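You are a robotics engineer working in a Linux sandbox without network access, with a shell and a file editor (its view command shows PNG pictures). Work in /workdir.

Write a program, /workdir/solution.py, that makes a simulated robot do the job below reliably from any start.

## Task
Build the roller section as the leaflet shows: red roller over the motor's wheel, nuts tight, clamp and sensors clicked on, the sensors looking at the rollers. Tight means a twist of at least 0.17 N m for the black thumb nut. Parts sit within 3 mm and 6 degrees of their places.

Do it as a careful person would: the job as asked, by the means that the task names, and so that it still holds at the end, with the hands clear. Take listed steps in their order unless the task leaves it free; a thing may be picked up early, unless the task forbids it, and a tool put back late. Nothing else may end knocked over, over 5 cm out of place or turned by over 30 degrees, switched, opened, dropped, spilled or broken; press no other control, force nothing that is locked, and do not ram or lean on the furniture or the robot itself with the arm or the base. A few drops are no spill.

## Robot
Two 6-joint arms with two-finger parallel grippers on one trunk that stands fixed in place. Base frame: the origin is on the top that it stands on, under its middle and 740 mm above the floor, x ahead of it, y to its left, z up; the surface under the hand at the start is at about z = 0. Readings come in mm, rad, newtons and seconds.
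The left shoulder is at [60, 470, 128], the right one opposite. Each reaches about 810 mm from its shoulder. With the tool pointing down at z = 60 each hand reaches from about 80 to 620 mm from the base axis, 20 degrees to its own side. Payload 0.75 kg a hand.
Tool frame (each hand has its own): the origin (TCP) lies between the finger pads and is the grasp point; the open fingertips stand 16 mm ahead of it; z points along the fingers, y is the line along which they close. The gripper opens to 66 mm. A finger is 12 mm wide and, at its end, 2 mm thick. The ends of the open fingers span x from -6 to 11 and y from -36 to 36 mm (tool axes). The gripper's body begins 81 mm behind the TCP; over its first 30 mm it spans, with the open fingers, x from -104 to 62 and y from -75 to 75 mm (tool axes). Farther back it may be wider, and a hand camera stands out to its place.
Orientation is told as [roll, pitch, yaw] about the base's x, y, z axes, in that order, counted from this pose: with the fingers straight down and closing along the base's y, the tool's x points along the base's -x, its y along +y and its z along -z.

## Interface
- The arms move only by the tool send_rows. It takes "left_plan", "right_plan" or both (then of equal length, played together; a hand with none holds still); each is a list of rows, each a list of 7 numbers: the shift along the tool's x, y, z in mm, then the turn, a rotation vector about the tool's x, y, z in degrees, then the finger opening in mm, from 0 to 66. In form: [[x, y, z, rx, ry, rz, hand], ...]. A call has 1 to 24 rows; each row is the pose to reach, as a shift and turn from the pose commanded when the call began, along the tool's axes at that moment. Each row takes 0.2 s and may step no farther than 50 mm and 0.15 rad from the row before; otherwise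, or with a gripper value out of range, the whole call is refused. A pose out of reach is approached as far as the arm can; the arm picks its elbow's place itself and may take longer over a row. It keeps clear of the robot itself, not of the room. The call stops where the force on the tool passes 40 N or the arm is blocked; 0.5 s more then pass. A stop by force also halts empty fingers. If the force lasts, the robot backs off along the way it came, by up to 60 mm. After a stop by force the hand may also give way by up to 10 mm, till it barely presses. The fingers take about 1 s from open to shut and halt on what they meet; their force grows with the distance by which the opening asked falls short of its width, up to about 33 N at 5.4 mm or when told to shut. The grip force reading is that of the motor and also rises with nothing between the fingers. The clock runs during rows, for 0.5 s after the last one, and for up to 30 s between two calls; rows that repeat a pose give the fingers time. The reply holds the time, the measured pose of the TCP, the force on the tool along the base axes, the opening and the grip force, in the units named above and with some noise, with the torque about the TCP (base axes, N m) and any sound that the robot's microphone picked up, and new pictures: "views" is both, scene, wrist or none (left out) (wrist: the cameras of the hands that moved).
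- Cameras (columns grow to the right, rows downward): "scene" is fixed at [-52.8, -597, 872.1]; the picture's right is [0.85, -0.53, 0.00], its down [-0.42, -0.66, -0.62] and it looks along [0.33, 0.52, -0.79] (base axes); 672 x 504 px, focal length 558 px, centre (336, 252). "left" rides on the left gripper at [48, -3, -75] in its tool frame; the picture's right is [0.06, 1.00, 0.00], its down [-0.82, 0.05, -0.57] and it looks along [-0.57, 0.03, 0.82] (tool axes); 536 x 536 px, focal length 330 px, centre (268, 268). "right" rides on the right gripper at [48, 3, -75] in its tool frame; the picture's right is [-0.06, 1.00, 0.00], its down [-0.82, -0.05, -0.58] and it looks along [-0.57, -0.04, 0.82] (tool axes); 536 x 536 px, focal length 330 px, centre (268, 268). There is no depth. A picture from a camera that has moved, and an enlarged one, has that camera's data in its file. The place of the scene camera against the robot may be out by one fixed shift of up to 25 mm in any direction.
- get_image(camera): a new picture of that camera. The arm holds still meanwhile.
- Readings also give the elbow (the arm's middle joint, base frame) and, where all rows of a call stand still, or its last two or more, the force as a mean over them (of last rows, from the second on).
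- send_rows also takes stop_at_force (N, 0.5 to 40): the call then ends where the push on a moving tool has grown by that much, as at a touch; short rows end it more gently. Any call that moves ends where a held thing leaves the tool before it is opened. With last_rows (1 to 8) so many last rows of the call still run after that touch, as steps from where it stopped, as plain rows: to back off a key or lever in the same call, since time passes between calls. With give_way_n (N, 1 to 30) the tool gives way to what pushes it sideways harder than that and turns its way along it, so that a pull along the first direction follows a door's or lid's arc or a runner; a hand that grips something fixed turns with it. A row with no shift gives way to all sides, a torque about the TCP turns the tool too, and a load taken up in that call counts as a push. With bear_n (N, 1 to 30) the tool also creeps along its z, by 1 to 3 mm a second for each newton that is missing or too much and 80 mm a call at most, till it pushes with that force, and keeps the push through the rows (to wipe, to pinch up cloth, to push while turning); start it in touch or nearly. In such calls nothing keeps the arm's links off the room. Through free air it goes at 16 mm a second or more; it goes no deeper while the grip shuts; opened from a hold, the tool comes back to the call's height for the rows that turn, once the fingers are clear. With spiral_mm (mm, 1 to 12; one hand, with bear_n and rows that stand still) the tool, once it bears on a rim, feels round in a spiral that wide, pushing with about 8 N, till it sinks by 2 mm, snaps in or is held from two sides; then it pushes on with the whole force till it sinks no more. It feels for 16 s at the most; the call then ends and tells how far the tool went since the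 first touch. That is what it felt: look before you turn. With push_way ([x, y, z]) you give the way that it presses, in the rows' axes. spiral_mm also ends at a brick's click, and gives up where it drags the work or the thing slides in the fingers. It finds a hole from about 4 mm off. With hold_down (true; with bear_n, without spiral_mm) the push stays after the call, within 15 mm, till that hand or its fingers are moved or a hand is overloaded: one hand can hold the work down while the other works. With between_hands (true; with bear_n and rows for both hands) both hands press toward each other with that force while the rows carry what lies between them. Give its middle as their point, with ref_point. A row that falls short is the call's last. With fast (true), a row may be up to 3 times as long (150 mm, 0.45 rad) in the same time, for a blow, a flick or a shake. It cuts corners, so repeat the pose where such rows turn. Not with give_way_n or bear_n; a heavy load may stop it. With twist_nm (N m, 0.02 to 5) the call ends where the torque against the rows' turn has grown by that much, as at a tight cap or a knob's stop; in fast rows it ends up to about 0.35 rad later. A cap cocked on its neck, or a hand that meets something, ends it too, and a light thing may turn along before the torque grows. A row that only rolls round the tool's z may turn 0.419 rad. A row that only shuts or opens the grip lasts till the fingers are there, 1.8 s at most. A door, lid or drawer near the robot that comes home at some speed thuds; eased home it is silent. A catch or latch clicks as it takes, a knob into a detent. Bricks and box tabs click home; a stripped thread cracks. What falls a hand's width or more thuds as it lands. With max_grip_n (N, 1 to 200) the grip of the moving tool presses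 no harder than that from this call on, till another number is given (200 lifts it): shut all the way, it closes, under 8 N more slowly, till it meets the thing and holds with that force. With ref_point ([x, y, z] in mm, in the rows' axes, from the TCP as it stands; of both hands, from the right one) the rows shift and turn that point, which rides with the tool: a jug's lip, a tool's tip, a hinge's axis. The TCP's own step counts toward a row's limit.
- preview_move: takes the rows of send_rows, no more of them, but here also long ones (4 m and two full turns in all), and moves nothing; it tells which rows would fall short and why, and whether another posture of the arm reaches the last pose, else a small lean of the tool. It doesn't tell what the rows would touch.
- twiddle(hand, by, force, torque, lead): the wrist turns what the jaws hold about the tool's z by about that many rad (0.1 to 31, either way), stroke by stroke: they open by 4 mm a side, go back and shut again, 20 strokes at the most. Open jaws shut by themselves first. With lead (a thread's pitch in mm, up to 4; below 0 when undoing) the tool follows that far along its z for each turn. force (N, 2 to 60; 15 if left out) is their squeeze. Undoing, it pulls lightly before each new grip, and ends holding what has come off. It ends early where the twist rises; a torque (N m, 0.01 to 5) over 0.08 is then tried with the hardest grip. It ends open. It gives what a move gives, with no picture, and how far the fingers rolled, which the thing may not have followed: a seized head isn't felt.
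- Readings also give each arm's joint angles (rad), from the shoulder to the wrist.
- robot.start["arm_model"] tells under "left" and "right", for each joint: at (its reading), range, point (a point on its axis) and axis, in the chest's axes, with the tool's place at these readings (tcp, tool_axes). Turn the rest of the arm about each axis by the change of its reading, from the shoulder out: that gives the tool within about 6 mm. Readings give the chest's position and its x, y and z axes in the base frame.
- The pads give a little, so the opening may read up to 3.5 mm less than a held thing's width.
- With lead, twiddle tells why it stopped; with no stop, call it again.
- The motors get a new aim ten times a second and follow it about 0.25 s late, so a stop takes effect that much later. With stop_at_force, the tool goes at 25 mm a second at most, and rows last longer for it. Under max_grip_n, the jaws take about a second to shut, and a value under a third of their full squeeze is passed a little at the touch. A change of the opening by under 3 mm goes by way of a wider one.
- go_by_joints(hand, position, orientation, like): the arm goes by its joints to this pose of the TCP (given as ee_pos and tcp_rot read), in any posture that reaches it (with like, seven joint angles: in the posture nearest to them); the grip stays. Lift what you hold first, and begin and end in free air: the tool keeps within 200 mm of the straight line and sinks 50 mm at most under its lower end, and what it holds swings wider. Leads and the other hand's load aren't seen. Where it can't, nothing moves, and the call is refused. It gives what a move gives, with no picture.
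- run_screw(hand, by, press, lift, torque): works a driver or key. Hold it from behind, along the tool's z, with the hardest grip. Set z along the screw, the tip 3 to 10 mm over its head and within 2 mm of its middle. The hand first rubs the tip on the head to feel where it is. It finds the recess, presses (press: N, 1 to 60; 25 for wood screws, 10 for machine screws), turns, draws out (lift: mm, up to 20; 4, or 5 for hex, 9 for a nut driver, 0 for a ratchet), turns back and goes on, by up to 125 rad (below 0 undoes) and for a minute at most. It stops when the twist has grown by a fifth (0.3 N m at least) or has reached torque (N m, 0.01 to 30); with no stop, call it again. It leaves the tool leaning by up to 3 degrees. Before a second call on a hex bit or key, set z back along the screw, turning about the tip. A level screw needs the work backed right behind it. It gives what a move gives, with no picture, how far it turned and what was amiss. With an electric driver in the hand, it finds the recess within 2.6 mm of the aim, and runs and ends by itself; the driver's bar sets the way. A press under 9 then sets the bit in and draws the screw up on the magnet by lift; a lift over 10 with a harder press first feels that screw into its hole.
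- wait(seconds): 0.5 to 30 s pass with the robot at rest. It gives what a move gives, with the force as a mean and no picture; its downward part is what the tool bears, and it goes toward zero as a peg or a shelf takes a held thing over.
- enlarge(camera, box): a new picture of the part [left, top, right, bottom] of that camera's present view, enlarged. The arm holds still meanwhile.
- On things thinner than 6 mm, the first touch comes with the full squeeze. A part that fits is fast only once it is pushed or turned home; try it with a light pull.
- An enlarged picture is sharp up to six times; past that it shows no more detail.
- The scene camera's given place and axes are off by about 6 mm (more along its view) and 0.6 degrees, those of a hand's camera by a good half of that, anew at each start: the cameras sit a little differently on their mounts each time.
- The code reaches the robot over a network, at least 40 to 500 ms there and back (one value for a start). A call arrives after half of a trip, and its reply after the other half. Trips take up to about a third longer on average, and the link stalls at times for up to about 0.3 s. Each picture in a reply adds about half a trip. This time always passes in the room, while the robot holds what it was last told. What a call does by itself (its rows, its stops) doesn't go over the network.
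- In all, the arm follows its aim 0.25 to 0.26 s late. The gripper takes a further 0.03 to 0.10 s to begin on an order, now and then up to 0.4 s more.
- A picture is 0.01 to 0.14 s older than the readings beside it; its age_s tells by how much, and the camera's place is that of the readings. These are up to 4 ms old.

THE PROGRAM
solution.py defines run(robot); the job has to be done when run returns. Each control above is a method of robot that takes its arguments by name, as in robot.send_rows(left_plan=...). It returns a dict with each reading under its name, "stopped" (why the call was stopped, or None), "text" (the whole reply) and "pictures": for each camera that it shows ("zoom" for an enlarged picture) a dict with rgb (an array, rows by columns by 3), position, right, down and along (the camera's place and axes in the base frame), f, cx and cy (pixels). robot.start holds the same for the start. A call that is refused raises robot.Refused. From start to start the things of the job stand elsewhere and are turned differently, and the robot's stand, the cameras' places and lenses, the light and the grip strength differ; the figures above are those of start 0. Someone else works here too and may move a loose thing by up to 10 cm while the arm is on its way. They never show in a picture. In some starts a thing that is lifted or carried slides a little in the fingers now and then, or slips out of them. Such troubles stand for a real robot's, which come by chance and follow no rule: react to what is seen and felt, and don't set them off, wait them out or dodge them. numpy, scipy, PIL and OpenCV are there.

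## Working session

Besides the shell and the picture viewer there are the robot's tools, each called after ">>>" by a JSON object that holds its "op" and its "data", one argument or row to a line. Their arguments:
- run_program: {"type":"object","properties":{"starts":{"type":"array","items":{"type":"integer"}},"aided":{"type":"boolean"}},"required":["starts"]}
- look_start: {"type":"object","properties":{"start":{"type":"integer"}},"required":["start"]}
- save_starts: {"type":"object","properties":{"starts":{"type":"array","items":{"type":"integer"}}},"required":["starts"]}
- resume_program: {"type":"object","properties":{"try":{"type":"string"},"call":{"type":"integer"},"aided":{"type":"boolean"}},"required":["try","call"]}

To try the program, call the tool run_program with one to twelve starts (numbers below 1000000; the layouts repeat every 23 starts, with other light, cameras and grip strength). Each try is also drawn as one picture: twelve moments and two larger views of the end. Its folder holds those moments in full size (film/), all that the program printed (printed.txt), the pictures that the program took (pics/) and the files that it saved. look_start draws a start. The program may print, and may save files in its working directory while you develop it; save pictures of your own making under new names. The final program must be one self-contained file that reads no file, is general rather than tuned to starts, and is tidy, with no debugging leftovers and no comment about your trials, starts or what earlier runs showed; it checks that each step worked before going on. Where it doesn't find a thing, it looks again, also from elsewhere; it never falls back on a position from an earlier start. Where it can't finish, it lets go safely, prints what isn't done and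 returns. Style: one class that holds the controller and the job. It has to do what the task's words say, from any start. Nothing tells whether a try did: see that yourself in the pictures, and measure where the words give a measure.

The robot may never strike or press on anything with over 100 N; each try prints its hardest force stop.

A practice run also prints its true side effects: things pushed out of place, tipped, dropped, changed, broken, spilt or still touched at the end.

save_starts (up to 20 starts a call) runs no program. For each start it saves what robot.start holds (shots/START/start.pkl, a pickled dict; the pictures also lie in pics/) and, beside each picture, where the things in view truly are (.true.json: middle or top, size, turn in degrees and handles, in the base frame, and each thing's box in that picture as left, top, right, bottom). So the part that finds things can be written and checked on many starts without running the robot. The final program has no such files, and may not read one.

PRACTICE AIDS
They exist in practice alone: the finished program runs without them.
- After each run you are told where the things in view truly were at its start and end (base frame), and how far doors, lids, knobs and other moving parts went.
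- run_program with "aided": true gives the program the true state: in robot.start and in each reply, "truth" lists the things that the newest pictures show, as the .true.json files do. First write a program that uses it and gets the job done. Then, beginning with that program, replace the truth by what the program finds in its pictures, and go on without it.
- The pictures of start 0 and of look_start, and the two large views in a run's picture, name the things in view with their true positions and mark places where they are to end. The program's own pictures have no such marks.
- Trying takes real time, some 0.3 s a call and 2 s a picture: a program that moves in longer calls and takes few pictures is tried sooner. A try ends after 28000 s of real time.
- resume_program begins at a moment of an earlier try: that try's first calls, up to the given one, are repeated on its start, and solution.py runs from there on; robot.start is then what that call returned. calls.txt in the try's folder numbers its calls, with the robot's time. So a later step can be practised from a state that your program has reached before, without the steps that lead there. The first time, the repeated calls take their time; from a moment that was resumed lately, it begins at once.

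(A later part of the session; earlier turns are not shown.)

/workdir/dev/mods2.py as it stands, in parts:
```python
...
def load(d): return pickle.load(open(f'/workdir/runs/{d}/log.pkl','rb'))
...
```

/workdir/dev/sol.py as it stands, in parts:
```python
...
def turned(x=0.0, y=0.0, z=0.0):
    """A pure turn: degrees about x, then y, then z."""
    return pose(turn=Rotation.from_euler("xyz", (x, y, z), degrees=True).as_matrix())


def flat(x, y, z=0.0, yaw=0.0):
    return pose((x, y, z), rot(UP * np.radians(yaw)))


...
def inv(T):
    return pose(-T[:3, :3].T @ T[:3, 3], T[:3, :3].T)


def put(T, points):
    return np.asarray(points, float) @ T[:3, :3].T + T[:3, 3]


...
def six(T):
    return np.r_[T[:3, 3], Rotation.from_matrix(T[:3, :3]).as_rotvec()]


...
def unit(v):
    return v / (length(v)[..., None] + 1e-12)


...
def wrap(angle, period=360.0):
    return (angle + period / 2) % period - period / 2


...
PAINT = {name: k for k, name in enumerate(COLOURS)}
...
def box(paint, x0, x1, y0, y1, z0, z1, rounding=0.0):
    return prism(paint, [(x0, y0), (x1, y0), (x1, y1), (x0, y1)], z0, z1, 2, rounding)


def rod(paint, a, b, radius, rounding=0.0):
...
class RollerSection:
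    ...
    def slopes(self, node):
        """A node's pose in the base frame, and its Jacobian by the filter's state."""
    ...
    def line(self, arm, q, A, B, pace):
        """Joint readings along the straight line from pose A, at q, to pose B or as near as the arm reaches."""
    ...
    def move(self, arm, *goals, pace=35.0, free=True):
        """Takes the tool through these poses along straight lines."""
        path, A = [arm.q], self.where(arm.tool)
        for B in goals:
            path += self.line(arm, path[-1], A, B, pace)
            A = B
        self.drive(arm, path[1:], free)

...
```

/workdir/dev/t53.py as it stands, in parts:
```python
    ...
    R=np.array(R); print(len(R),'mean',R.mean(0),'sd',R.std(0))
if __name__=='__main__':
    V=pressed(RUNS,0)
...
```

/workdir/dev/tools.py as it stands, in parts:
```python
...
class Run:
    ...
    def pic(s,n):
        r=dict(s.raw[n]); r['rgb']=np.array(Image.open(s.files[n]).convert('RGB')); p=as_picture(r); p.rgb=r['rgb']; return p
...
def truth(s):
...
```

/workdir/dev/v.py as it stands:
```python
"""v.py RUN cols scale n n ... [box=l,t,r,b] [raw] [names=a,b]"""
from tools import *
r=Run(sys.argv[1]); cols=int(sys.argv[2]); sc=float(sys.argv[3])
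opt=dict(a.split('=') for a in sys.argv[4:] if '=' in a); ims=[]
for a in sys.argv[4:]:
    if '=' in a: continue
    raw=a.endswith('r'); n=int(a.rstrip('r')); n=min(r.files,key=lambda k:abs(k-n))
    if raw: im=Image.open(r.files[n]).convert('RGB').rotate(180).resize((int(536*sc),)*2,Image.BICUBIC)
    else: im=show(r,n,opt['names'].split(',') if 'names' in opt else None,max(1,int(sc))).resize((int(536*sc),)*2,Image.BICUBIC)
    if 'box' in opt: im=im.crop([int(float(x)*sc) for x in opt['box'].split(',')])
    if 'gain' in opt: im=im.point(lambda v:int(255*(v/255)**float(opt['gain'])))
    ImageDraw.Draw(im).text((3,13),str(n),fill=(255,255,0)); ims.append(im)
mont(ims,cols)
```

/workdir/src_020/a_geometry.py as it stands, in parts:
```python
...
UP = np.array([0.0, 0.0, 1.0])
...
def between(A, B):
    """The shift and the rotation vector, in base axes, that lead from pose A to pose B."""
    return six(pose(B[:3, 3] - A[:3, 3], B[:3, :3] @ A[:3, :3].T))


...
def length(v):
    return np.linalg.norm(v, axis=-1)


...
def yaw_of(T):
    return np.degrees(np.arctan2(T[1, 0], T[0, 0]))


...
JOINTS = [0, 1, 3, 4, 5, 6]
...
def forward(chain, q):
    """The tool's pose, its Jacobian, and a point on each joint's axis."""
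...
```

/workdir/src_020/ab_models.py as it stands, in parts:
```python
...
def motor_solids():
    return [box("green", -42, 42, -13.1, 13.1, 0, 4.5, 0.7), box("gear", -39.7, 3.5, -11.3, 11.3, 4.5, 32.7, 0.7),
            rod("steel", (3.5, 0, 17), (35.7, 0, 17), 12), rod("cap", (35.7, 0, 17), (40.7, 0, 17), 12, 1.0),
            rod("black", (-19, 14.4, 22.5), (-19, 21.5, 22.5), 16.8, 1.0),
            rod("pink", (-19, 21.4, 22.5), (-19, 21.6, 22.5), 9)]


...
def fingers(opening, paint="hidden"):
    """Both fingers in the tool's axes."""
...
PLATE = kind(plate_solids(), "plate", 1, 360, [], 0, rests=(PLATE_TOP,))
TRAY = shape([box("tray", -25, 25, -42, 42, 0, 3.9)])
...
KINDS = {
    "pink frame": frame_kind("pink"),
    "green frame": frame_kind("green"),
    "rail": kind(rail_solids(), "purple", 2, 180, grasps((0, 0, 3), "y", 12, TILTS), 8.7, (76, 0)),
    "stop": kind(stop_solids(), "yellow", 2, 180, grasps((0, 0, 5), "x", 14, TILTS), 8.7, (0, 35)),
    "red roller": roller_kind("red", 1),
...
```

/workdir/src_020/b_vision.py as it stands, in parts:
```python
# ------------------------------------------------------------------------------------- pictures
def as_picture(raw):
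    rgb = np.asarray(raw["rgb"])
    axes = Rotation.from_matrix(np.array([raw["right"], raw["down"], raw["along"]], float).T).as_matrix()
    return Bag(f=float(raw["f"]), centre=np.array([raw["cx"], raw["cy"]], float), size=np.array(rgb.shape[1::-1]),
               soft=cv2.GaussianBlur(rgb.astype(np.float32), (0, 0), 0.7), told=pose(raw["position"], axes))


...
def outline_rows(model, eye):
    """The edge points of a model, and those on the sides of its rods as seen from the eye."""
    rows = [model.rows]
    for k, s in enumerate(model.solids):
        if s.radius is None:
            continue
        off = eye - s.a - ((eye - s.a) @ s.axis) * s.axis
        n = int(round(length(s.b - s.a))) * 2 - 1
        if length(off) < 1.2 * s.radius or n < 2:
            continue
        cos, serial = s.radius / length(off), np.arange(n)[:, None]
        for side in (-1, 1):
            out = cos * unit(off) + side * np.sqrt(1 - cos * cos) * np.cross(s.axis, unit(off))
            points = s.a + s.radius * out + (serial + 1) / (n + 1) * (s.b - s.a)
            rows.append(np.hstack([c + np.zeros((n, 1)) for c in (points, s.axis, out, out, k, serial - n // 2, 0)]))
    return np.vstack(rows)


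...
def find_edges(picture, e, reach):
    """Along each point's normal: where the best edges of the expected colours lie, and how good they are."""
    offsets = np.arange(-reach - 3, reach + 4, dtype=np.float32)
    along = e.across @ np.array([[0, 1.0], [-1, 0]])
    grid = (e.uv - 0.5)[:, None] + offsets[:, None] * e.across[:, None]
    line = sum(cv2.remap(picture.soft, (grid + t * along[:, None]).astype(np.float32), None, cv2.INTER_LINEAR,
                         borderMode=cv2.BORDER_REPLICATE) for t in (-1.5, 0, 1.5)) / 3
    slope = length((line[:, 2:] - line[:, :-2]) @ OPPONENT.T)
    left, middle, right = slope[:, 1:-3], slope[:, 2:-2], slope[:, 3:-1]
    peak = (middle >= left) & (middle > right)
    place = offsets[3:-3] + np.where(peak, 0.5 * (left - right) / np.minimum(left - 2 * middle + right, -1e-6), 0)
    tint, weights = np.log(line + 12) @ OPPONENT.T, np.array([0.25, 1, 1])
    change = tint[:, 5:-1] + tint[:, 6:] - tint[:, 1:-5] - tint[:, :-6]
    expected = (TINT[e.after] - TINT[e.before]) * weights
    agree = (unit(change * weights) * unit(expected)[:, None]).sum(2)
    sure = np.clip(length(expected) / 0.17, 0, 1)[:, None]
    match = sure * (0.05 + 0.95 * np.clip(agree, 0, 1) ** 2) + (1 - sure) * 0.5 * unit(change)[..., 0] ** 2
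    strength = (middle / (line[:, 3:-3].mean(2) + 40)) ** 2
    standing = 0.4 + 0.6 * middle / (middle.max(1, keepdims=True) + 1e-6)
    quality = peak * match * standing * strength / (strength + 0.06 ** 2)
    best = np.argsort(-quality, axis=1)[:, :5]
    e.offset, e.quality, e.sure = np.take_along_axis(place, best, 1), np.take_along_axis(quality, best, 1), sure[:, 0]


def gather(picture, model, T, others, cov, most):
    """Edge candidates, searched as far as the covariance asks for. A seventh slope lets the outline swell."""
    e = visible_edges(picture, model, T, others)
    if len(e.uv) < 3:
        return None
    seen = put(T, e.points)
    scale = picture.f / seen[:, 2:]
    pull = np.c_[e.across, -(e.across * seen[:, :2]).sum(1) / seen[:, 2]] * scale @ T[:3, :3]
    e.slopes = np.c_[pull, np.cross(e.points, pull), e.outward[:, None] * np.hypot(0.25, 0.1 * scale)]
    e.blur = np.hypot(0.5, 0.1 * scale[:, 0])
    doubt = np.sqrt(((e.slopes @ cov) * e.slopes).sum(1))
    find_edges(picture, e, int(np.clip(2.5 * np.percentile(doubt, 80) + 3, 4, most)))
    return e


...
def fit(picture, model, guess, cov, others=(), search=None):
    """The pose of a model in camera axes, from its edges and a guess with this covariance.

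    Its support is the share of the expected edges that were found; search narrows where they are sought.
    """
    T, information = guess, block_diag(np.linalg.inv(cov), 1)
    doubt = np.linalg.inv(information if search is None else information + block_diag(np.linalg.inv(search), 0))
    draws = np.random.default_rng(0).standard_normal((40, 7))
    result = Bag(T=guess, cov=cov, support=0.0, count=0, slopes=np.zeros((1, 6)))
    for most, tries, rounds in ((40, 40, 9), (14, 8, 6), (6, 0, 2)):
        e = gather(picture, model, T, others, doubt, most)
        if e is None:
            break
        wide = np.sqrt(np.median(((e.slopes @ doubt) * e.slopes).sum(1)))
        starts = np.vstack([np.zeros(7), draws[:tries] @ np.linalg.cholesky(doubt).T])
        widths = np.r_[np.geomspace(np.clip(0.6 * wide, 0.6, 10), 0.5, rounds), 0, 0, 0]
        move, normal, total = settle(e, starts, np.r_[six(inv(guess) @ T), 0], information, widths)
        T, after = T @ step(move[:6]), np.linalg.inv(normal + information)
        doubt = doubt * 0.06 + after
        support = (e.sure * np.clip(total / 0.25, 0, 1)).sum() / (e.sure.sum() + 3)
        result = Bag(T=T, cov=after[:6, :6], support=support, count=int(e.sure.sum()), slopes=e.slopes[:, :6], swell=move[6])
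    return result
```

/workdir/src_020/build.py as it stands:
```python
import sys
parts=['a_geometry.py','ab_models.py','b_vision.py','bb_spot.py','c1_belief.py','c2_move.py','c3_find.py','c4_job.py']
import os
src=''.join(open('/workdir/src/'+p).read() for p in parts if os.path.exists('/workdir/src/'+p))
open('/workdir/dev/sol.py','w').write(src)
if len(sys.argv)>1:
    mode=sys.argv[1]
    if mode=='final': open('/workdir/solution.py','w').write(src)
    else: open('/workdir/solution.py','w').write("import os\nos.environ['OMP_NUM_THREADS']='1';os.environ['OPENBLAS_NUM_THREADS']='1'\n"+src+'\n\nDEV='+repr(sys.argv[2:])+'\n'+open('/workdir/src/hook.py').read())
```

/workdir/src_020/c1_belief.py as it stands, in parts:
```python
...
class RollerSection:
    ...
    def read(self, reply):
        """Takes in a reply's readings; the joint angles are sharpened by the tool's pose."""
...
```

```bash
cd /workdir/dev; awk '/==== step 1 /,/==== step 2 /' ../runs/020_start33/dev.txt | grep -v "pic \[" | cut -c1-260 | head -40; echo; awk '/==== step 11 /,/==== step 13 /' ../runs/020_start39/dev.txt | grep -v "sup 0.[012]" | cut -c1-200 | head -90
```

```text
==== step 1 clamp call 226
#226 t=472 cpu=70 fetch clamp 
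#226 t=472 cpu=71 relays  
#226 t=472 cpu=80 pick right clamp cost 8.06 [126.41 -355.21 35.12 | -0.03 -0.01 61.58] w 44 at [ 124.99 -357.86    1.12] RELAY
   #232 send_rows: None right hand out of reach, approached as far as the arm can: row 4 (row 4: the arm would meet the robot's body; short by 6.0 mm and 0.0 rad)
  !! fetch: the right arm didn't get there: out of reach
  !!! mount RuntimeError the right arm didn't get there: out of reach
#232 t=497 cpu=81 recover
#232 t=497 cpu=81 start_afresh right 25
==== again 1 clamp call 234
#234 t=500 cpu=81 fetch clamp 
#234 t=500 cpu=81 relays  
#234 t=500 cpu=89 pick right clamp cost 9.95 [125.59 -354.39 35.14 | -0.12 0.17 61.76] w 44 at [ 124.13 -357.14    1.15] RELAY
   #239 send_rows: None right hand out of reach, approached as far as the arm can: row 3 (row 3: the arm would meet the robot's body; short by 6.0 mm and 0.0 rad)
  !! fetch: the right arm didn't get there: out of reach
  !!! mount RuntimeError the right arm didn't get there: out of reach
#239 t=517 cpu=90 recover
#239 t=517 cpu=90 start_afresh right 25
==== again 1 clamp call 241
#241 t=520 cpu=90 fetch clamp 
#241 t=520 cpu=91 relays  
#241 t=520 cpu=103 pick right clamp cost 13.65 [125.75 -354.36 35.18 | -0.13 0.21 61.77] w 44 at [ 124.26 -357.13    1.2 ] RELAY
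   #246 send_rows: None right hand out of reach, approached as far as the arm can: row 4 (row 4: the arm would meet the robot's body; short by 6.0 mm and 0.0 rad)
  !! fetch: the right arm didn't get there: out of reach
  !!! mount RuntimeError the right arm didn't get there: out of reach
#246 t=541 cpu=104 recover
#246 t=541 cpu=104 start_afresh right 25
==== again 1 clamp call 248
#248 t=544 cpu=104 fetch clamp 
#248 t=544 cpu=105 relays  
#248 t=544 cpu=116 pick right clamp cost 21.20 [125.53 -354.43 35.21 | -0.13 0.25 61.70] w 44 at [ 124.03 -357.21    1.23] RELAY
   #253 send_rows: None right hand out of reach, approached as far as the arm can: row 4 (row 4: the arm would meet the robot's body; short by 5.0 mm and 0.0 rad)
  !! fetch: the right arm didn't get there: out of reach
  !!! mount RuntimeError the right arm didn't get there: out of reach
#253 t=565 cpu=118 recover
#253 t=565 cpu=118 start_afresh right 25
==== again 1 clamp call 255
#255 t=568 cpu=118 fetch clamp 
#255 t=568 cpu=118 relays  
#255 t=568 cpu=132 pick right clamp cost 34.46 [125.62 -354.40 35.24 | -0.10 0.30 61.77] w 44 at [ 124.08 -357.18    1.26] RELAY

==== step 11 steel roller call 1041
#1041 t=1851 cpu=138 fetch steel roller 
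#1041 t=1851 cpu=141 pick left steel roller cost 3.27 [204.88 419.70 25.07 | -0.51 13.90 4.16] w 22 at [198.13 419.21  15.05] 
   pic [1044] l red roller sup 0.90 n 62 move [0.60 0.27 0.27 | -0.19 0.01 -0.26] sd [0.05 0.40 0.50 | 0.20 0.26 0.13] sw -0.1 
   pic [1044] l steel roller sup 0.94 n 90 move [0.02 -0.04 -0.25 | -0.02 -0.00 0.02] sd [0.07 0.06 0.40 | 0.23 0.26 0.11] sw -0.2 
   pic [1044] l steel roller sup 0.93 n 90 move [0.01 0.00 -0.08 | -0.00 -0.00 -0.00] sd [0.05 0.05 0.32 | 0.22 0.26 0.08] sw -0.2 
   pic [1046] l steel roller sup 0.93 n 110 move [0.09 0.01 0.06 | -0.09 0.01 0.03] sd [0.05 0.05 0.27 | 0.21 0.25 0.08] sw -0.2 
   pic [1048] l steel roller sup 0.94 n 136 move [-0.05 0.08 -0.11 | -0.05 -0.00 -0.05] sd [0.04 0.05 0.21 | 0.19 0.25 0.07] sw -0.2 
   #1049 servo 1 calls from [1.25 -0.46 -0.84 | 0.02 0.01 -0.06] to [0.46 -0.19 0.29 | -0.04 0.08 0.01]
   #1050 fingers 0 -> 20.9 22.9
   pic [1051] l steel roller sup 0.92 n 116 move [-0.88 0.26 0.08 | -0.04 0.00 -0.05] sd [0.04 0.04 0.17 | 0.26 0.39 0.08] sw -0.0 
   picked True
#1053 t=1878 cpu=143 insert left  
   #1054 send_rows: stopped in row 8 (left hand): the held thing left the tool; the commanded pose is now the measured one stopped in row 8 (left hand): the held thing left the tool; the commanded pos
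  !! insert: the left arm didn't get there: stopped in row 8 (left hand): the held thing left the tool; the commanded pose is now the measured one
  !!! mount RuntimeError the left arm didn't get there: stopped in row 8 (left hand): the held thing left the tool; the commanded pose is now the measured one
#1054 t=1880 cpu=143 recover
#1054 t=1880 cpu=143 release left
   #1055 fingers 32.0 -> 32.1 0.0
#1056 t=1884 cpu=143 start_afresh left 25
==== again 11 steel roller call 1058
#1058 t=1887 cpu=143 fetch steel roller 
#1058 t=1887 cpu=143 search  
   pic [1060] l steel roller sup 0.33 n 42 move [0.51 -0.15 -0.11 | 0.01 -0.03 1.92] sd [0.20 0.44 0.75 | 0.26 0.26 0.51] sw -1.3 
   pic [1060] l steel roller sup 0.43 n 40 move [-1.60 -2.80 -0.20 | -0.00 0.01 0.81] sd [0.19 0.47 0.76 | 0.26 0.26 0.58] sw -2.2 
   pic [1060] l steel roller sup 0.32 n 57 move [7.22 3.39 0.35 | 0.04 -0.05 -0.32] sd [0.21 0.24 0.75 | 0.26 0.25 0.43] sw 2.3 
   pic [1060] l steel roller sup 0.55 n 58 move [0.61 0.72 0.72 | -0.02 0.03 -1.12] sd [0.20 0.12 0.66 | 0.25 0.26 0.32] sw 0.4 
   pic [1060] l steel roller sup 0.80 n 53 move [0.44 0.65 -0.08 | 0.00 -0.01 -1.19] sd [0.18 0.12 0.66 | 0.25 0.26 0.26] sw -0.3 
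#1060 t=1890 cpu=148 pick left steel roller cost 1.99 [255.06 371.34 24.92 | 0.00 0.00 43.81] w 22 at [252.89 369.26  14.92] 
   pic [1062] l red roller sup 0.86 n 68 move [1.03 0.02 0.30 | -0.14 -0.00 -0.41] sd [0.28 0.26 0.46 | 0.22 0.26 0.19] sw -0.0 
   pic [1062] l steel roller sup 0.82 n 98 move [-0.53 -0.36 -0.17 | 0.13 0.00 0.15] sd [0.04 0.11 0.38 | 0.22 0.26 0.11] sw -0.4 
   pic [1062] l steel roller sup 0.81 n 99 move [-0.00 0.03 -0.10 | 0.09 0.00 0.00] sd [0.03 0.09 0.31 | 0.20 0.26 0.08] sw -0.4 
   pic [1064] l steel roller sup 0.79 n 104 move [0.14 0.16 -0.03 | 0.11 0.01 -0.02] sd [0.04 0.11 0.31 | 0.18 0.26 0.08] sw -0.1 
   pic [1066] l steel roller sup 0.77 n 129 move [-0.08 0.09 -0.17 | 0.05 -0.00 -0.00] sd [0.03 0.11 0.28 | 0.16 0.26 0.07] sw -0.5 
   #1068 servo 2 calls from [0.65 -0.70 0.58 | 0.02 -0.21 -0.02] to [-0.38 0.48 -0.70 | 0.32 0.25 -0.04]
   #1069 fingers 0 -> 20.8 22.6
   pic [1070] l steel roller sup 0.74 n 104 move [0.62 0.04 0.01 | 0.33 -0.00 0.29] sd [0.04 0.10 0.25 | 0.21 0.40 0.09] sw -0.1 
   picked True
#1070 t=1912 cpu=149 insert left  
   pic [1073] l plate sup 0.91 n 89 move [0.00 -0.63 -0.01 | -0.01 0.04 -0.12] sd [0.29 0.08 0.50 | 0.13 0.12 0.04] sw -0.1 
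   pic [1073] l pink frame sup 0.87 n 322 move [0.12 0.11 -0.13 | -0.04 -0.07 0.09] sd [0.15 0.04 0.30 | 0.07 0.12 0.02] sw 0.3 
   pic [1073] l green frame sup 0.64 n 52 move [0.04 0.02 0.25 | 0.03 -0.04 -0.00] sd [0.12 0.06 0.18 | 0.08 0.08 0.03] sw -0.4 
   pic [1073] l steel roller sup 0.84 n 95 move [-0.02 0.19 -0.24 | 0.39 0.03 -0.05] sd [0.04 0.10 0.25 | 0.25 0.94 0.08] sw -0.8 
   pic [1073] l steel roller sup 0.85 n 96 move [-0.03 0.45 -0.85 | 0.87 0.06 -0.05] sd [0.04 0.11 0.30 | 0.27 2.00 0.08] sw -0.3 wide
   held in plate [-20.69 -1.96 90.85 | 0.47 0.07 -1.88] F [-1.8, 4.3, -1.2] w 20.8
   pic [1075] l plate sup 0.78 n 39 move [-0.06 -0.06 -0.02 | -0.00 0.00 -0.00] sd [0.17 0.09 0.25 | 0.09 0.08 0.05] sw -0.2 
   pic [1075] l pink frame sup 0.89 n 225 move [0.04 0.14 -0.14 | 0.00 0.01 0.05] sd [0.12 0.04 0.19 | 0.05 0.10 0.03] sw 0.4 
   pic [1075] l green frame sup 0.73 n 40 move [-0.07 -0.02 0.27 | 0.02 0.02 0.01] sd [0.11 0.06 0.14 | 0.07 0.07 0.03] sw 0.4 
   pic [1075] l steel roller sup 0.67 n 85 move [0.01 0.11 -0.25 | 0.19 -0.01 -0.03] sd [0.03 0.07 0.20 | 0.18 0.94 0.06] sw -0.7 
   pic [1075] l steel roller sup 0.68 n 83 move [0.03 0.33 -0.83 | 0.62 -0.03 -0.10] sd [0.05 0.10 0.30 | 0.26 1.99 0.10] sw -0.1 wide
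   held in plate [-18.54 -0.67 70.93 | 0.27 -0.08 -1.73] F [-3.9, 6.9, -2.4] w 20.8
   #1087 servo 12 calls from [0.17 0.53 -5.64 | 0.08 0.27 0.08] to [-0.21 0.17 -2.81 | -0.60 -0.15 -0.00]
#1087 t=1944 cpu=152 dip left 7.317899697161593
   pic [1089] l plate sup 0.77 n 44 move [-0.11 -0.06 -0.02 | -0.00 0.00 -0.03] sd [0.23 0.12 0.34 | 0.11 0.10 0.08] sw -0.3 
   pic [1089] l pink frame sup 0.91 n 219 move [0.10 0.02 -0.25 | -0.04 0.01 0.01] sd [0.14 0.04 0.24 | 0.05 0.12 0.03] sw 0.3 
   pic [1089] l green frame sup 0.79 n 40 move [-0.00 -0.03 0.36 | 0.01 0.04 -0.00] sd [0.12 0.06 0.13 | 0.07 0.08 0.03] sw 0.5 
   pic [1089] l steel roller sup 0.68 n 90 move [0.01 0.12 -0.33 | 0.18 -0.02 -0.09] sd [0.04 0.08 0.21 | 0.22 0.95 0.07] sw -0.5 
   pic [1089] l steel roller sup 0.65 n 90 move [0.07 0.30 -0.84 | 0.54 -0.10 -0.23] sd [0.05 0.10 0.30 | 0.26 1.99 0.10] sw -0.0 wide
   held in plate [-19.44 -0.35 61.24 | -0.37 1.20 -1.67] F [-4.1, 8.8, -2.3] w 20.8
#1089 t=1947 cpu=153 push_home left   
#1090 t=1950 cpu=153 press left 6
   pic [1093] l plate sup 0.50 n 17 move [0.13 0.19 -0.03 | 0.01 -0.01 -0.01] sd [0.24 0.15 0.36 | 0.11 0.11 0.09] sw -1.0 
   pic [1093] l pink frame sup 0.91 n 229 move [-0.13 0.16 -0.06 | 0.07 -0.01 -0.03] sd [0.14 0.04 0.27 | 0.06 0.12 0.03] sw 1.5 
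   pic [1093] l green frame sup 0.89 n 32 move [0.07 -0.01 -0.25 | -0.01 -0.00 0.01] sd [0.11 0.06 0.11 | 0.07 0.09 0.03] sw 0.2 
   pic [1093] l steel roller sup 0.60 n 78 move [0.02 -0.01 -0.00 | 0.99 -0.03 0.04] sd [0.04 0.08 0.22 | 0.23 0.95 0.08] sw 0.6 
   pic [1093] l steel roller sup 0.62 n 76 move [0.05 0.02 -0.03 | 1.21 -0.06 0.03] sd [0.05 0.11 0.34 | 0.27 1.98 0.11] sw 0.6 wide
   held in plate [-18.46 0.33 50.75 | 0.75 0.13 -1.53] F [-3.3, 5.0, -0.1] w 20.8
#1093 t=1955 cpu=154 release left
   #1094 fingers 32.0 -> 31.8 0.0
#1095 t=1960 cpu=154 inspect left steel roller
   pic [1097] l plate sup 0.92 n 127 move [0.16 -0.28 0.11 | -0.05 0.02 -0.05] sd [0.14 0.08 0.22 | 0.08 0.08 0.05] sw 0.2 
   pic [1097] l steel roller sup 0.75 n 66 move [0.36 -0.30 0.20 | -1.02 0.00 -1.16] sd [0.05 0.11 0.40 | 0.36 2.55 0.13] sw -0.0 
   pic [1097] l steel roller sup 0.75 n 63 move [0.38 -0.48 0.85 | -1.88 0.35 -1.26] sd [0.05 0.15 0.57 | 0.44 13.01 0.13] sw -0.4 wide
==== step 12 steel roller call 1097
#1097 t=1962 cpu=155 fetch steel roller 
#1097 t=1962 cpu=157 relays  
#1097 t=1962 cpu=186 pick left steel roller cost 13.63 [322.65 284.82 21.02 | 0.00 -0.02 4.10] w 22 at [319.66 284.61  11.02] 
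   pic [1099] l steel roller sup 0.83 n 93 move [-0.02 0.27 0.04 | 0.21 -0.00 0.01] sd [0.04 0.10 0.37 | 0.22 0.25 0.11] sw -0.4 
   pic [1099] l steel roller sup 0.84 n 93 move [-0.00 0.02 -0.07 | 0.13 -0.00 -0.00] sd [0.03 0.08 0.30 | 0.19 0.25 0.07] sw -0.4 
   pic [1101] l steel roller sup 0.84 n 101 move [-0.01 0.15 -0.09 | 0.07 -0.00 -0.04] sd [0.04 0.09 0.28 | 0.18 0.25 0.07] sw -0.3 
   pic [1103] l steel roller sup 0.81 n 117 move [-0.05 0.27 -0.25 | 0.01 -0.01 0.00] sd [0.04 0.09 0.25 | 0.16 0.25 0.06] sw -0.2 
   #1111 send_rows: stopped in row 3 (left hand): the force on the tool passed its limit at 45 N (the readings are from after the stop); the commanded pose is now the measured one stopped in row 3 (le
  !! fetch: the left arm didn't get there: stopped in row 3 (left hand): the force on the tool passed its limit at 45 N (the readings are from after the stop); the commanded pose is now the measured o
  !!! mount RuntimeError the left arm didn't get there: stopped in row 3 (left hand): the force on the tool passed its limit at 45 N (the readings are from after the stop); the commanded pose is now t
#1111 t=2017 cpu=187 recover
#1111 t=2017 cpu=187 start_afresh left 25
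==== again 12 steel roller call 1113
#1113 t=2020 cpu=187 fetch steel roller 
#1113 t=2020 cpu=190 relays  
#1113 t=2020 cpu=221 pick left steel roller cost 13.51 [322.93 284.90 20.98 | 0.01 -0.31 4.08] w 22 at [319.99 284.69  10.97] 
```

```bash
cd /workdir/dev; python v.py 020_start39 3 1 1060r 1099r 1103; cp /tmp/a.png /tmp/b.png; python v.py 020_start43 2 2 896r 896 names=nut box=120,150,420,450; python - <<'E'
from tools import *
r=Run('020_start33')
for n,name,k,rep in r.log['calls']:
    if n in (231,232,233): print(n,name,np.array(k.get('right_plan',[[0]])).round(1), rep['right_ee_pos'],rep['right_tcp_rot'],rep['right_joint angles'],rep['right_elbow'],rep['right_width'])
print([ (n,T[:3,3],yaw_of(T)) for n,T in truth(33) if n=='clamp'])
print(r.log['chains']['right'])
E
```

```text
231 send_rows [[ 0.  0.  0.  0.  0.  0. 56.]] [125.0, -346.8, 59.5] [0.03, -0.037, 1.019] [1.045, -0.637, 0.0, 2.714, 0.033, 1.028, 0.009] [-6.4, -582.5, 405.1] 55.9
232 send_rows [[ 2.9 -0.1  7.6  0.1  0.8  0.1 56. ]
 [ 3.2 -0.4 14.5  0.1  0.8  0.1 56. ]
 [ 3.5 -0.6 21.5  0.2  0.8  0.1 56. ]
 [ 3.7 -0.8 26.1  0.2  0.8  0.1 56. ]
 [ 3.7 -0.8 26.1  0.2  0.8  0.1 56. ]
 [ 3.7 -0.8 26.1  0.2  0.8  0.1 56. ]
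 [ 0.8 -0.6 23.1  0.1 -0.   0.2 56. ]] [125.3, -346.6, 41.1] [0.028, -0.033, 1.02] [1.047, -0.576, 0.0, 2.756, 0.033, 0.929, 0.007] [2.2, -569.5, 410.7] 55.9
233 send_rows [[ -5.7   0.3  -9.2   0.1  -1.5  -0.   56. ]
 [ -5.7   0.6 -14.7   0.   -1.5  -0.1  56. ]
 [ -5.6   0.9 -21.2   0.   -1.5  -0.1  56. ]
 [ -5.5   1.1 -26.7  -0.   -1.5  -0.2  56. ]
 [ -5.4   1.3 -30.5  -0.   -1.5  -0.2  56. ]
 [ -5.4   1.3 -30.5  -0.   -1.5  -0.2  56. ]
 [ -5.4   1.3 -30.5  -0.   -1.5  -0.2  56. ]
 [ -3.2   1.1 -27.2  -0.   -0.7  -0.2  56. ]] [124.4, -345.7, 67.0] [0.026, -0.042, 1.019] [1.061, -0.658, 0.0, 2.697, 0.028, 1.061, 0.026] [-7.4, -585.8, 402.1] 55.9
[('clamp', array([ 130., -357.,    0.]), np.float64(-118.00000000000001))]
{'at': array([1.05, 0.2 , 1.36, 0.  , 1.6 , 1.04]), 'point': array([[  59.9, -470. ,   80. ],
       [  59.9, -470. ,  128. ],
       [ 118.9, -367.5,  410.1],
       [ 218.6, -194.2,  412.4],
       [ 268.5, -107.5,  413.5],
       [ 267.6, -108.8,  308.8]]), 'axis': array([[ 0.  ,  0.  ,  1.  ],
       [-0.87,  0.5 ,  0.  ],
       [-0.87,  0.5 ,  0.  ],
       [ 0.5 ,  0.87,  0.01],
       [-0.87,  0.5 ,  0.  ],
       [-0.01, -0.01, -1.  ]]), 'limits': array([[-3.05,  3.05],
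       [-1.82,  1.22],
       [ 0.03,  3.11],
       [-3.05,  3.05],
       [-1.83,  2.2 ],
       [-3.05,  3.05]]), 'tool': array([[  -1.  ,   -0.01,   -0.01,  266.8 ],
       [  -0.01,    1.  ,   -0.01, -110.1 ],
       [   0.01,   -0.01,   -1.  ,  213.8 ],
       [   0.  ,    0.  ,    0.  ,    1.  ]])}
```

View /tmp/b.png

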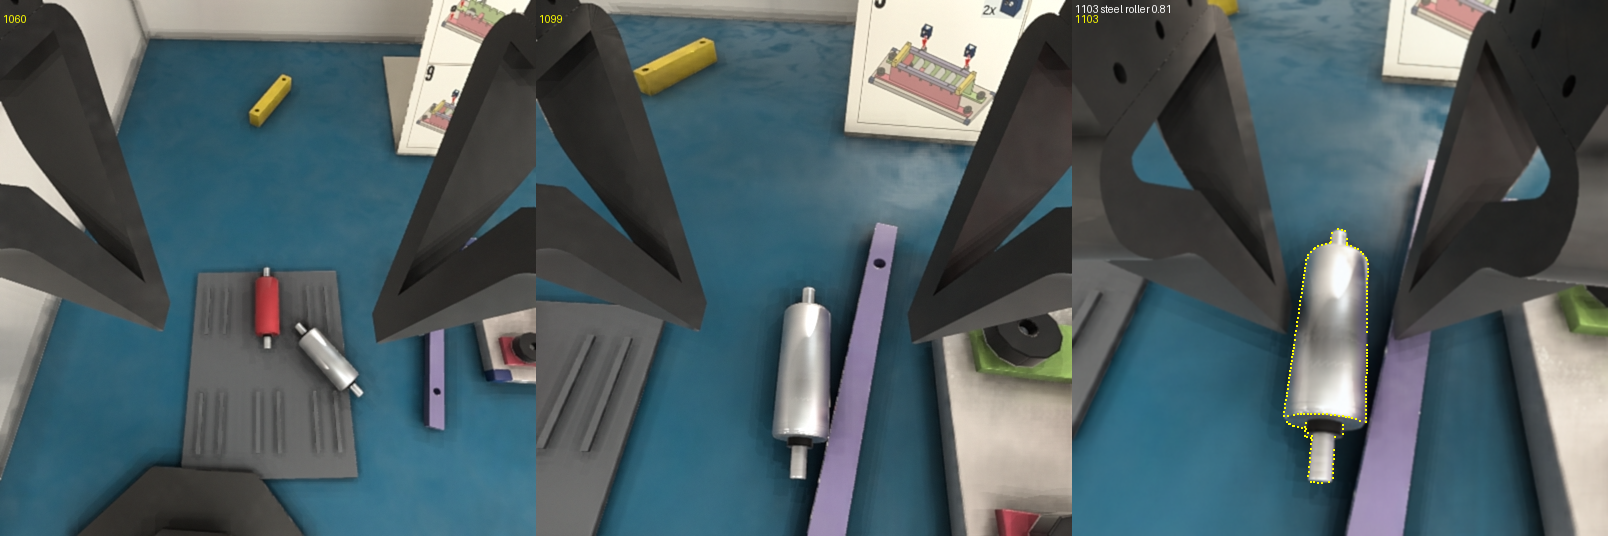

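View /tmp/a.png

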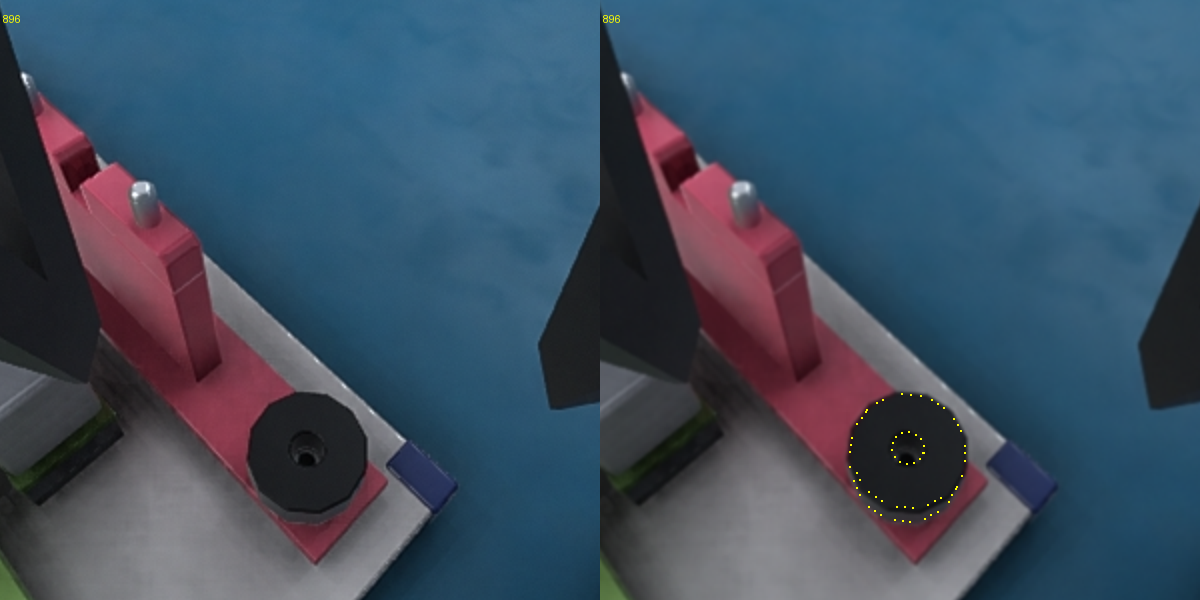

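```bash
cd /workdir/dev; cat > t61.py <<'E'
from tools import *
import re
for d in sorted(glob.glob('/workdir/runs/0[12]*')):
    if len(sys.argv)>1 and not d.split('/')[-1].startswith(sys.argv[1]): continue
    try: L=pickle.load(open(d+'/log.pkl','rb'))
    except Exception as e: continue
    C=L.get('calls',[]); t=open(d+'/dev.txt').read()
    for i,(n,name,k,rep) in enumerate(C):
        if 'left the tool' in str(rep.get('stopped')) or 'thud' in str(rep.get('heard')):
            side='left' if 'left_plan' in k else 'right'
            before=t.split('#%d send_rows'%n)[0]; what=re.findall(r'pick \w+ ([a-z ]+) cost[^\n]*at (\[[^\]]*\])',before)
            print(d.split('/')[-1],n,what[-1:] ,'from',C[i-1][3][side+'_ee_pos'],'at',rep[side+'_ee_pos'],rep.get('heard'),str(rep['stopped'])[:18])
E
python t61.py
```

```text
011_start1 110 [] from [110.5, -189.8, 24.8] at [124.4, -125.7, 64.2] None stopped in row 9 (
020_start26 98 [('motor', '[165.09   1.24   0.  ]')] from [166.4, -7.9, 27.1] at [254.2, 64.8, 69.4] None stopped in row 10 
020_start32 748 [('motor', '[164.16  -2.51   0.94]')] from [157.0, -16.8, 33.0] at [223.4, 44.9, 78.3] None stopped in row 10 
020_start32 1959 [('steel roller', '[221.89 456.7   15.55]')] from [245.2, 440.9, 35.3] at [255.9, 434.3, 121.5] None stopped in row 8 (
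020_start39 946 [('steel roller', '[301.96 376.07  15.47]')] from [308.6, 375.8, 25.7] at [311.6, 298.3, 124.4] thud stopped in row 11 
020_start39 1054 [('steel roller', '[198.13 419.21  15.05]')] from [237.9, 426.3, 33.6] at [244.8, 426.4, 123.7] None stopped in row 8 (
```

```bash
cd /workdir/dev; cat > t62.py <<'E'
from tools import *
import re
for d in sorted(glob.glob('/workdir/runs/%s*'%sys.argv[1])):
    r=Run(d.split('/')[-1]); last=None; out=[]
    for m in r.meas:
        if not m['taken'] or m['name'] in('plate','fingers') or m['held']!=m['name']: continue
        T=m['mount']@m['T']
        if last is not None and last[0]==m['name'] and m['n'][0]-last[2]<12:
            b=between(last[1],T)
            if length(b[:3])>1.8 or length(b[3:])>np.radians(5): out.append('   %d %s %s %s sup %.2f'%(m['n'][0],m['name'],b[:3].round(1),np.degrees(b[3:]).round(0),m['support']))
        last=(m['name'],T,m['n'][0])
    print(d[-7:]); print('\n'.join(out))
E
python t62.py 020 | cut -c1-90 | head -120
```

```text
start26
   329 motor [-1.5  0.4  1.8] [ 1. -2.  1.] sup 0.80
   905 nut [-0.7 -0.1  1.8] [1. 1. 1.] sup 0.84
   912 nut [ 0.7  0.1 -2.8] [-2. -4. -0.] sup 0.74
   1091 nut [-0.7  0.1  1.9] [-0.  1.  1.] sup 0.85
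   1098 nut [ 0.9  0.1 -2.7] [-1. -3. -0.] sup 0.73
start31

start32
   1014 clamp [ 8.8 -0.5  0.2] [ 1. 11. -1.] sup 0.93
   1034 green frame [1.3 0.2 2.1] [-0.  0.  0.] sup 0.95
start33
   1195 steel roller [-0.1 -0.   3.2] [ 0.  0. -0.] sup 0.78
   1377 stop [-2.8  0.2  2.8] [-0.  0. -0.] sup 0.88
   1406 stop [-1.6 -0.1  2. ] [ 0. -0. -0.] sup 0.94
start34

start35
   293 motor [ 1.8  0.1 -0.3] [0. 7. 1.] sup 0.86
   1079 clamp [ 6.2 -0.   0.9] [ 1. 10. -2.] sup 0.88
start36
   707 nut [ 0.5  0.1 -2.1] [-1. -3.  0.] sup 0.78
start37
   1047 steel roller [-0.1  0.1 -0.2] [-0.  6. -1.] sup 0.75
   1052 steel roller [-0.  -0.   0.4] [ 0. -5.  1.] sup 0.85
   1215 red roller [ 0.2 -0.1  5.4] [ 0.  1. -0.] sup 0.91
start39
   1330 sensor [0.  0.  3.4] [-0. -1.  0.] sup 0.80
start40
   984 motor [ 0.9 -0.2  0.3] [1. 5. 0.] sup 0.94
   1164 clamp [5.  0.  1.2] [ 0.  7. -2.] sup 0.95
   2104 steel roller [ 0.1 -0.  -0.2] [8. 0. 0.] sup 0.77
start43
   1066 steel roller [-0.1 -0.1 -0.7] [ 0. -7. -0.] sup 0.67
start45
   592 nut [ 0.8  0.  -2. ] [ 0. -3.  0.] sup 0.72
   959 nut [ 0.6  0.  -1.8] [-1. -3.  0.] sup 0.74
   1190 steel roller [-0.2  0.1 -0.3] [-0.  7. -1.] sup 0.77
   1196 steel roller [ 0.4 -0.1 -0.1] [ 0. -8.  1.] sup 0.78
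```

```bash
cd /workdir/dev; cat > t63.py <<'E'
from tools import *
for d in sorted(glob.glob('/workdir/runs/%s*'%sys.argv[1])):
    L=pickle.load(open(d+'/log.pkl','rb')); ch=Bag(**L['chains']['left']); s=int(d.split('start')[1]); py=-10 if s%23 in (8,17,22) else 40
    free=[];blk=[]
    for n,name,k,rep in L['calls']:
        q=np.array(rep['left_joint angles'])[JOINTS]; T,J,P=forward(ch,q)
        out=np.cross(J[3:,1],UP); corner=P[1]+300*(np.sin(q[1])*out+np.cos(q[1])*UP)
        (blk if rep['stopped'] and 'left hand' in rep['stopped'] and 'left the' not in rep['stopped'] else free).append((corner[1]-py,P[2][1]-py,n,q[0],q[1]))
    bel=[l for l in open(d+'/dev.txt') if l.startswith('plate ')][-1]
    print(s,'py',py,bel.strip()[:30],'free max',np.array(sorted(free)[-1]).round(1),'blocked',[np.array(b).round(1).tolist() for b in sorted(blk)[-3:] if b[0]>450], [round(b[0]) for b in blk if b[0]>450])
print(ch.point, ch.at)
E
python t63.py 020; grep -c "picked False" ../runs/020*/dev.txt
```

```text
26 py 40 plate [306.32 37.74 15.78 | -0 free max [513.8 474.6  59.    0.8  -0.4] blocked [] []
31 py -10 plate [309.60 -9.46 15.91 | -0 free max [ 566.2  524.2 1186.     0.9   -0.4] blocked [[566.2, 524.2, 1182.0, 0.9, -0.4], [566.2, 524.2, 1185.0, 0.9, -0.4], [566.4, 524.4, 1179.0, 0.9, -0.4]] [566, 566, 566, 566, 566, 566, 566, 566, 566, 566, 566, 566, 566, 566, 566, 566, 566, 566, 566, 566, 566, 566, 566, 566, 566, 566, 566, 566, 566, 566]
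32 py 40 plate [307.41 46.80 15.87 | -0 free max [509.2 471.3  59.    0.8  -0.4] blocked [] []
33 py 40 plate [298.99 40.46 15.87 | -0 free max [510.4 472.2  59.    0.8  -0.4] blocked [] []
34 py 40 plate [301.02 44.72 15.96 | -0 free max [505.5 466.6  60.    0.8  -0.4] blocked [] []
35 py 40 plate [310.86 36.45 15.85 | -0 free max [ 530.   495.7 1961.     0.7   -0.5] blocked [] []
36 py 40 plate [306.74 40.68 16.05 | 0. free max [513.4 473.8  58.    0.8  -0.4] blocked [] []
37 py 40 plate [300.31 37.69 15.96 | 0. free max [508.4 468.   59.    0.8  -0.4] blocked [] []
39 py 40 plate [305.60 40.23 15.94 | -0 free max [520.2 489.5 986.    0.6  -0.5] blocked [] []
40 py -10 plate [306.41 -8.17 15.94 | 0. free max [ 569.8  529.5 2042.     0.8   -0.4] blocked [[568.6, 529.4, 1995.0, 0.8, -0.4], [569.8, 529.5, 2040.0, 0.8, -0.4], [569.8, 529.5, 2041.0, 0.8, -0.4]] [568, 569, 568, 568, 570, 570, 567, 567, 567, 567, 568, 567, 568, 568, 568, 568, 568, 568, 568, 568, 568, 568, 568, 567]
43 py 40 plate [303.60 39.86 15.89 | -0 free max [ 512.6  473.9 1311.     0.8   -0.4] blocked [] []
45 py -10 plate [308.35 -7.35 15.94 | -0 free max [ 566.6  528.6 1294.     0.8   -0.4] blocked [[566.6, 528.6, 1287.0, 0.8, -0.4], [566.6, 528.6, 1289.0, 0.8, -0.4], [566.6, 528.6, 1290.0, 0.8, -0.4]] [566, 566, 566, 566, 566, 566, 566, 566, 566, 566, 566, 566, 567, 567, 567, 567, 567, 567, 566, 566]
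[[ 59.91 470.12  80.  ]
 [ 59.91 470.12 128.  ]
 [193.09 272.68 320.  ]
 [299.45 114.92 381.5 ]
 [352.69  36.04 412.3 ]
 [351.69  37.54 307.6 ]] [ 0.98  0.7   0.56 -0.    1.9   0.97]
../runs/020_start26/dev.txt:1
../runs/020_start31/dev.txt:8
../runs/020_start32/dev.txt:0
../runs/020_start33/dev.txt:1
../runs/020_start34/dev.txt:1
../runs/020_start35/dev.txt:15
../runs/020_start36/dev.txt:3
../runs/020_start37/dev.txt:0
../runs/020_start39/dev.txt:0
../runs/020_start40/dev.txt:1
../runs/020_start43/dev.txt:1
../runs/020_start45/dev.txt:0
```

```bash
cd /workdir/src && python - <<'E'
import re
def sub(f,a,b):
    t=open(f).read(); assert t.count(a)==1,(f,a,t.count(a)); open(f,'w').write(t.replace(a,b))
# motor
sub('ab_models.py','''    return [box("green", -42, 42, -13.1, 13.1, 0, 4.5, 0.7), box("gear", -39.7, 3.5, -11.3, 11.3, 4.5, 32.7, 0.7),
            rod("steel", (3.5, 0, 17), (35.7, 0, 17), 12), rod("cap", (35.7, 0, 17), (40.7, 0, 17), 12, 1.0),
            rod("black", (-19, 14.4, 22.5), (-19, 21.5, 22.5), 16.8, 1.0),
            rod("pink", (-19, 21.4, 22.5), (-19, 21.6, 22.5), 9)]''','''    return [box("green", -42, 42, -13, 13, 0, 5, 0.7), box("gear", -40.2, 4, -11.9, 11.9, 5, 33, 1.5),
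            rod("steel", (4, 0, 17.7), (35.8, 0, 17.7), 12), rod("cap", (35.8, 0, 17.7), (41, 0, 17.7), 11.9, 1.0),
            rod("black", (-19, 14.6, 23.8), (-19, 21.5, 23.8), 16.7, 0.7),
            rod("pink", (-19, 21.4, 23.8), (-19, 21.6, 23.8), 9)]''')
# mirror sides
sub('b_vision.py','''    """The edge points of a model, and those on the sides of its rods as seen from the eye."""''',
'''    """The edge points of a model, and those on the sides of its rods as seen from the eye.

    A thick steel rod mirrors what is beside it, so its sides are faint and get fewer points.
    """''')
sub('b_vision.py','''        n = int(round(length(s.b - s.a))) * 2 - 1
''','''        n = int(round(length(s.b - s.a)) * (MIRROR if s.paint == PAINT["steel"] and s.radius > 5 else 2)) - 1
''')
sub('b_vision.py','def as_picture(raw):','MIRROR=0.5\ndef as_picture(raw):')
# per-point reach
sub('b_vision.py','''    """Along each point's normal: where the best edges of the expected colours lie, and how good they are."""
    offsets = np.arange(-reach - 3, reach + 4, dtype=np.float32)
''','''    """Within each point's reach along its normal: where the best edges of the expected colours lie, and how good."""
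    offsets = np.arange(-reach.max() - 3, reach.max() + 4, dtype=np.float32)
''')
sub('b_vision.py','''    strength = (middle / (line[:, 3:-3].mean(2) + 40)) ** 2
''','''    middle = middle * (np.abs(offsets[3:-3]) <= reach[:, None])
    strength = (middle / (line[:, 3:-3].mean(2) + 40)) ** 2
''')
sub('b_vision.py','''    find_edges(picture, e, int(np.clip(2.5 * np.percentile(doubt, 80) + 3, 4, most)))
''','''    find_edges(picture, e, np.clip(2.5 * np.maximum(doubt, np.percentile(doubt, 80)) + 3, 4, most).astype(int))
''')
sub('b_vision.py','''        support = (e.sure * np.clip(total / 0.25, 0, 1)).sum() / (e.sure.sum() + 3)
        result = Bag(T=T, cov=after[:6, :6], support=support, count=int(e.sure.sum()), slopes=e.slopes[:, :6], swell=move[6])
''','''        found = np.clip(total / 0.25, 0, 1)
        support = found @ e.sure / (e.sure.sum() + 3)
        holds = e.sure[:, None] * np.minimum(np.abs(unit(e.slopes[:, :3])[:, :2]) / 0.3, 1) ** 2
        weakest = ((found @ holds + 2 * support) / (holds.sum(0) + 2)).min()
        result = Bag(T=T, cov=after[:6, :6], support=support, weakest=weakest, count=int(e.sure.sum()), slopes=e.slopes[:, :6], swell=move[6])
''')
sub('b_vision.py','support=0.0, count=0,','support=0.0, weakest=0.0, count=0,')
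E
python build.py; cd ../dev; cat > t64.py <<'E'
"""replay all part fits of batch 020 with the present code; save table"""
from tools import *
import sol
from multiprocessing import Pool
def scene(m):
    view=inv(m['camera']); sc=[(fingers(round(m['width']*2)/2),inv(m['mount']))]
    if m['name']!='plate': sc.append((PLATE.model,view@m['plate']))
    for a,T,mo,me in m['things']:
        if not me: sc.append((KINDS[a].model,view@T))
        if 'roller' in a and not mo and abs(T[2,3]-15)<2 and not (me and m['held']==a): sc.append((TRAY,view@flat(*T[:2,3],0,yaw_of(T@turned(z=90))-90)))
    return sc
def work(name):
    r=Run(name); s=int(name.split('start')[1]); tr=truth(s); out=[]; pics={}
    rng=np.random.default_rng(1)
    for i,m in enumerate(r.meas):
        if m['name'] in('plate','fingers') or m['n'][0]==0: continue
        me=[t for t in m['things'] if t[3]]
        if not me or me[0][2]: continue
        held=m['held']==m['name']
        if m['support']<0.15: continue
        if (held or m['taken']) and rng.random()>0.35: continue
        if m['name']=='motor' and m['n'][0]>330: continue
        n=m['n'][0]
        if n not in pics: pics={n:r.pic(n)}
        k=KINDS[m['name']]; S=m['S'].copy()
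        if not held and np.sqrt(S[0,0])>3.9:
            ext=np.ptp(k.model.corners,axis=0)[:2]; S[:2,:2]+=np.diag((0.05*ext)**2)
        f=sol.fit(pics[n],k.model,m['guess'],S,scene(m))
        W=m['camera']@f.T; W0=m['camera']@m['T']
        errs=[np.r_[put(inv(T),W[:3,3]),wrap(yaw_of(W)-yaw_of(T),min(k.period,180))] for a,T in tr if a==m['name']]
        err=min(errs,key=lambda e:length(e[:2])) if errs else np.full(4,999.)
        out.append(dict(run=s,i=i,n=n,name=m['name'],held=held,taken=m['taken'],old=m['support'],sup=f.support,weak=f.weakest,count=f.count,err=err,moved=six(inv(W0)@W),z=f.T[2,3],W=W))
    return out
if __name__=='__main__':
    names=[d.split('/')[-1] for d in sorted(glob.glob('/workdir/runs/020*'))]
    with Pool(2) as p: R=sum(p.map(work,names,1),[])
    pickle.dump(R,open(sys.argv[1],'wb')); print(len(R))
E
time python t64.py /tmp/r1.pkl
```

```text
3070
real	2m21.476s
user	4m6.024s
sys	0m1.395s
```

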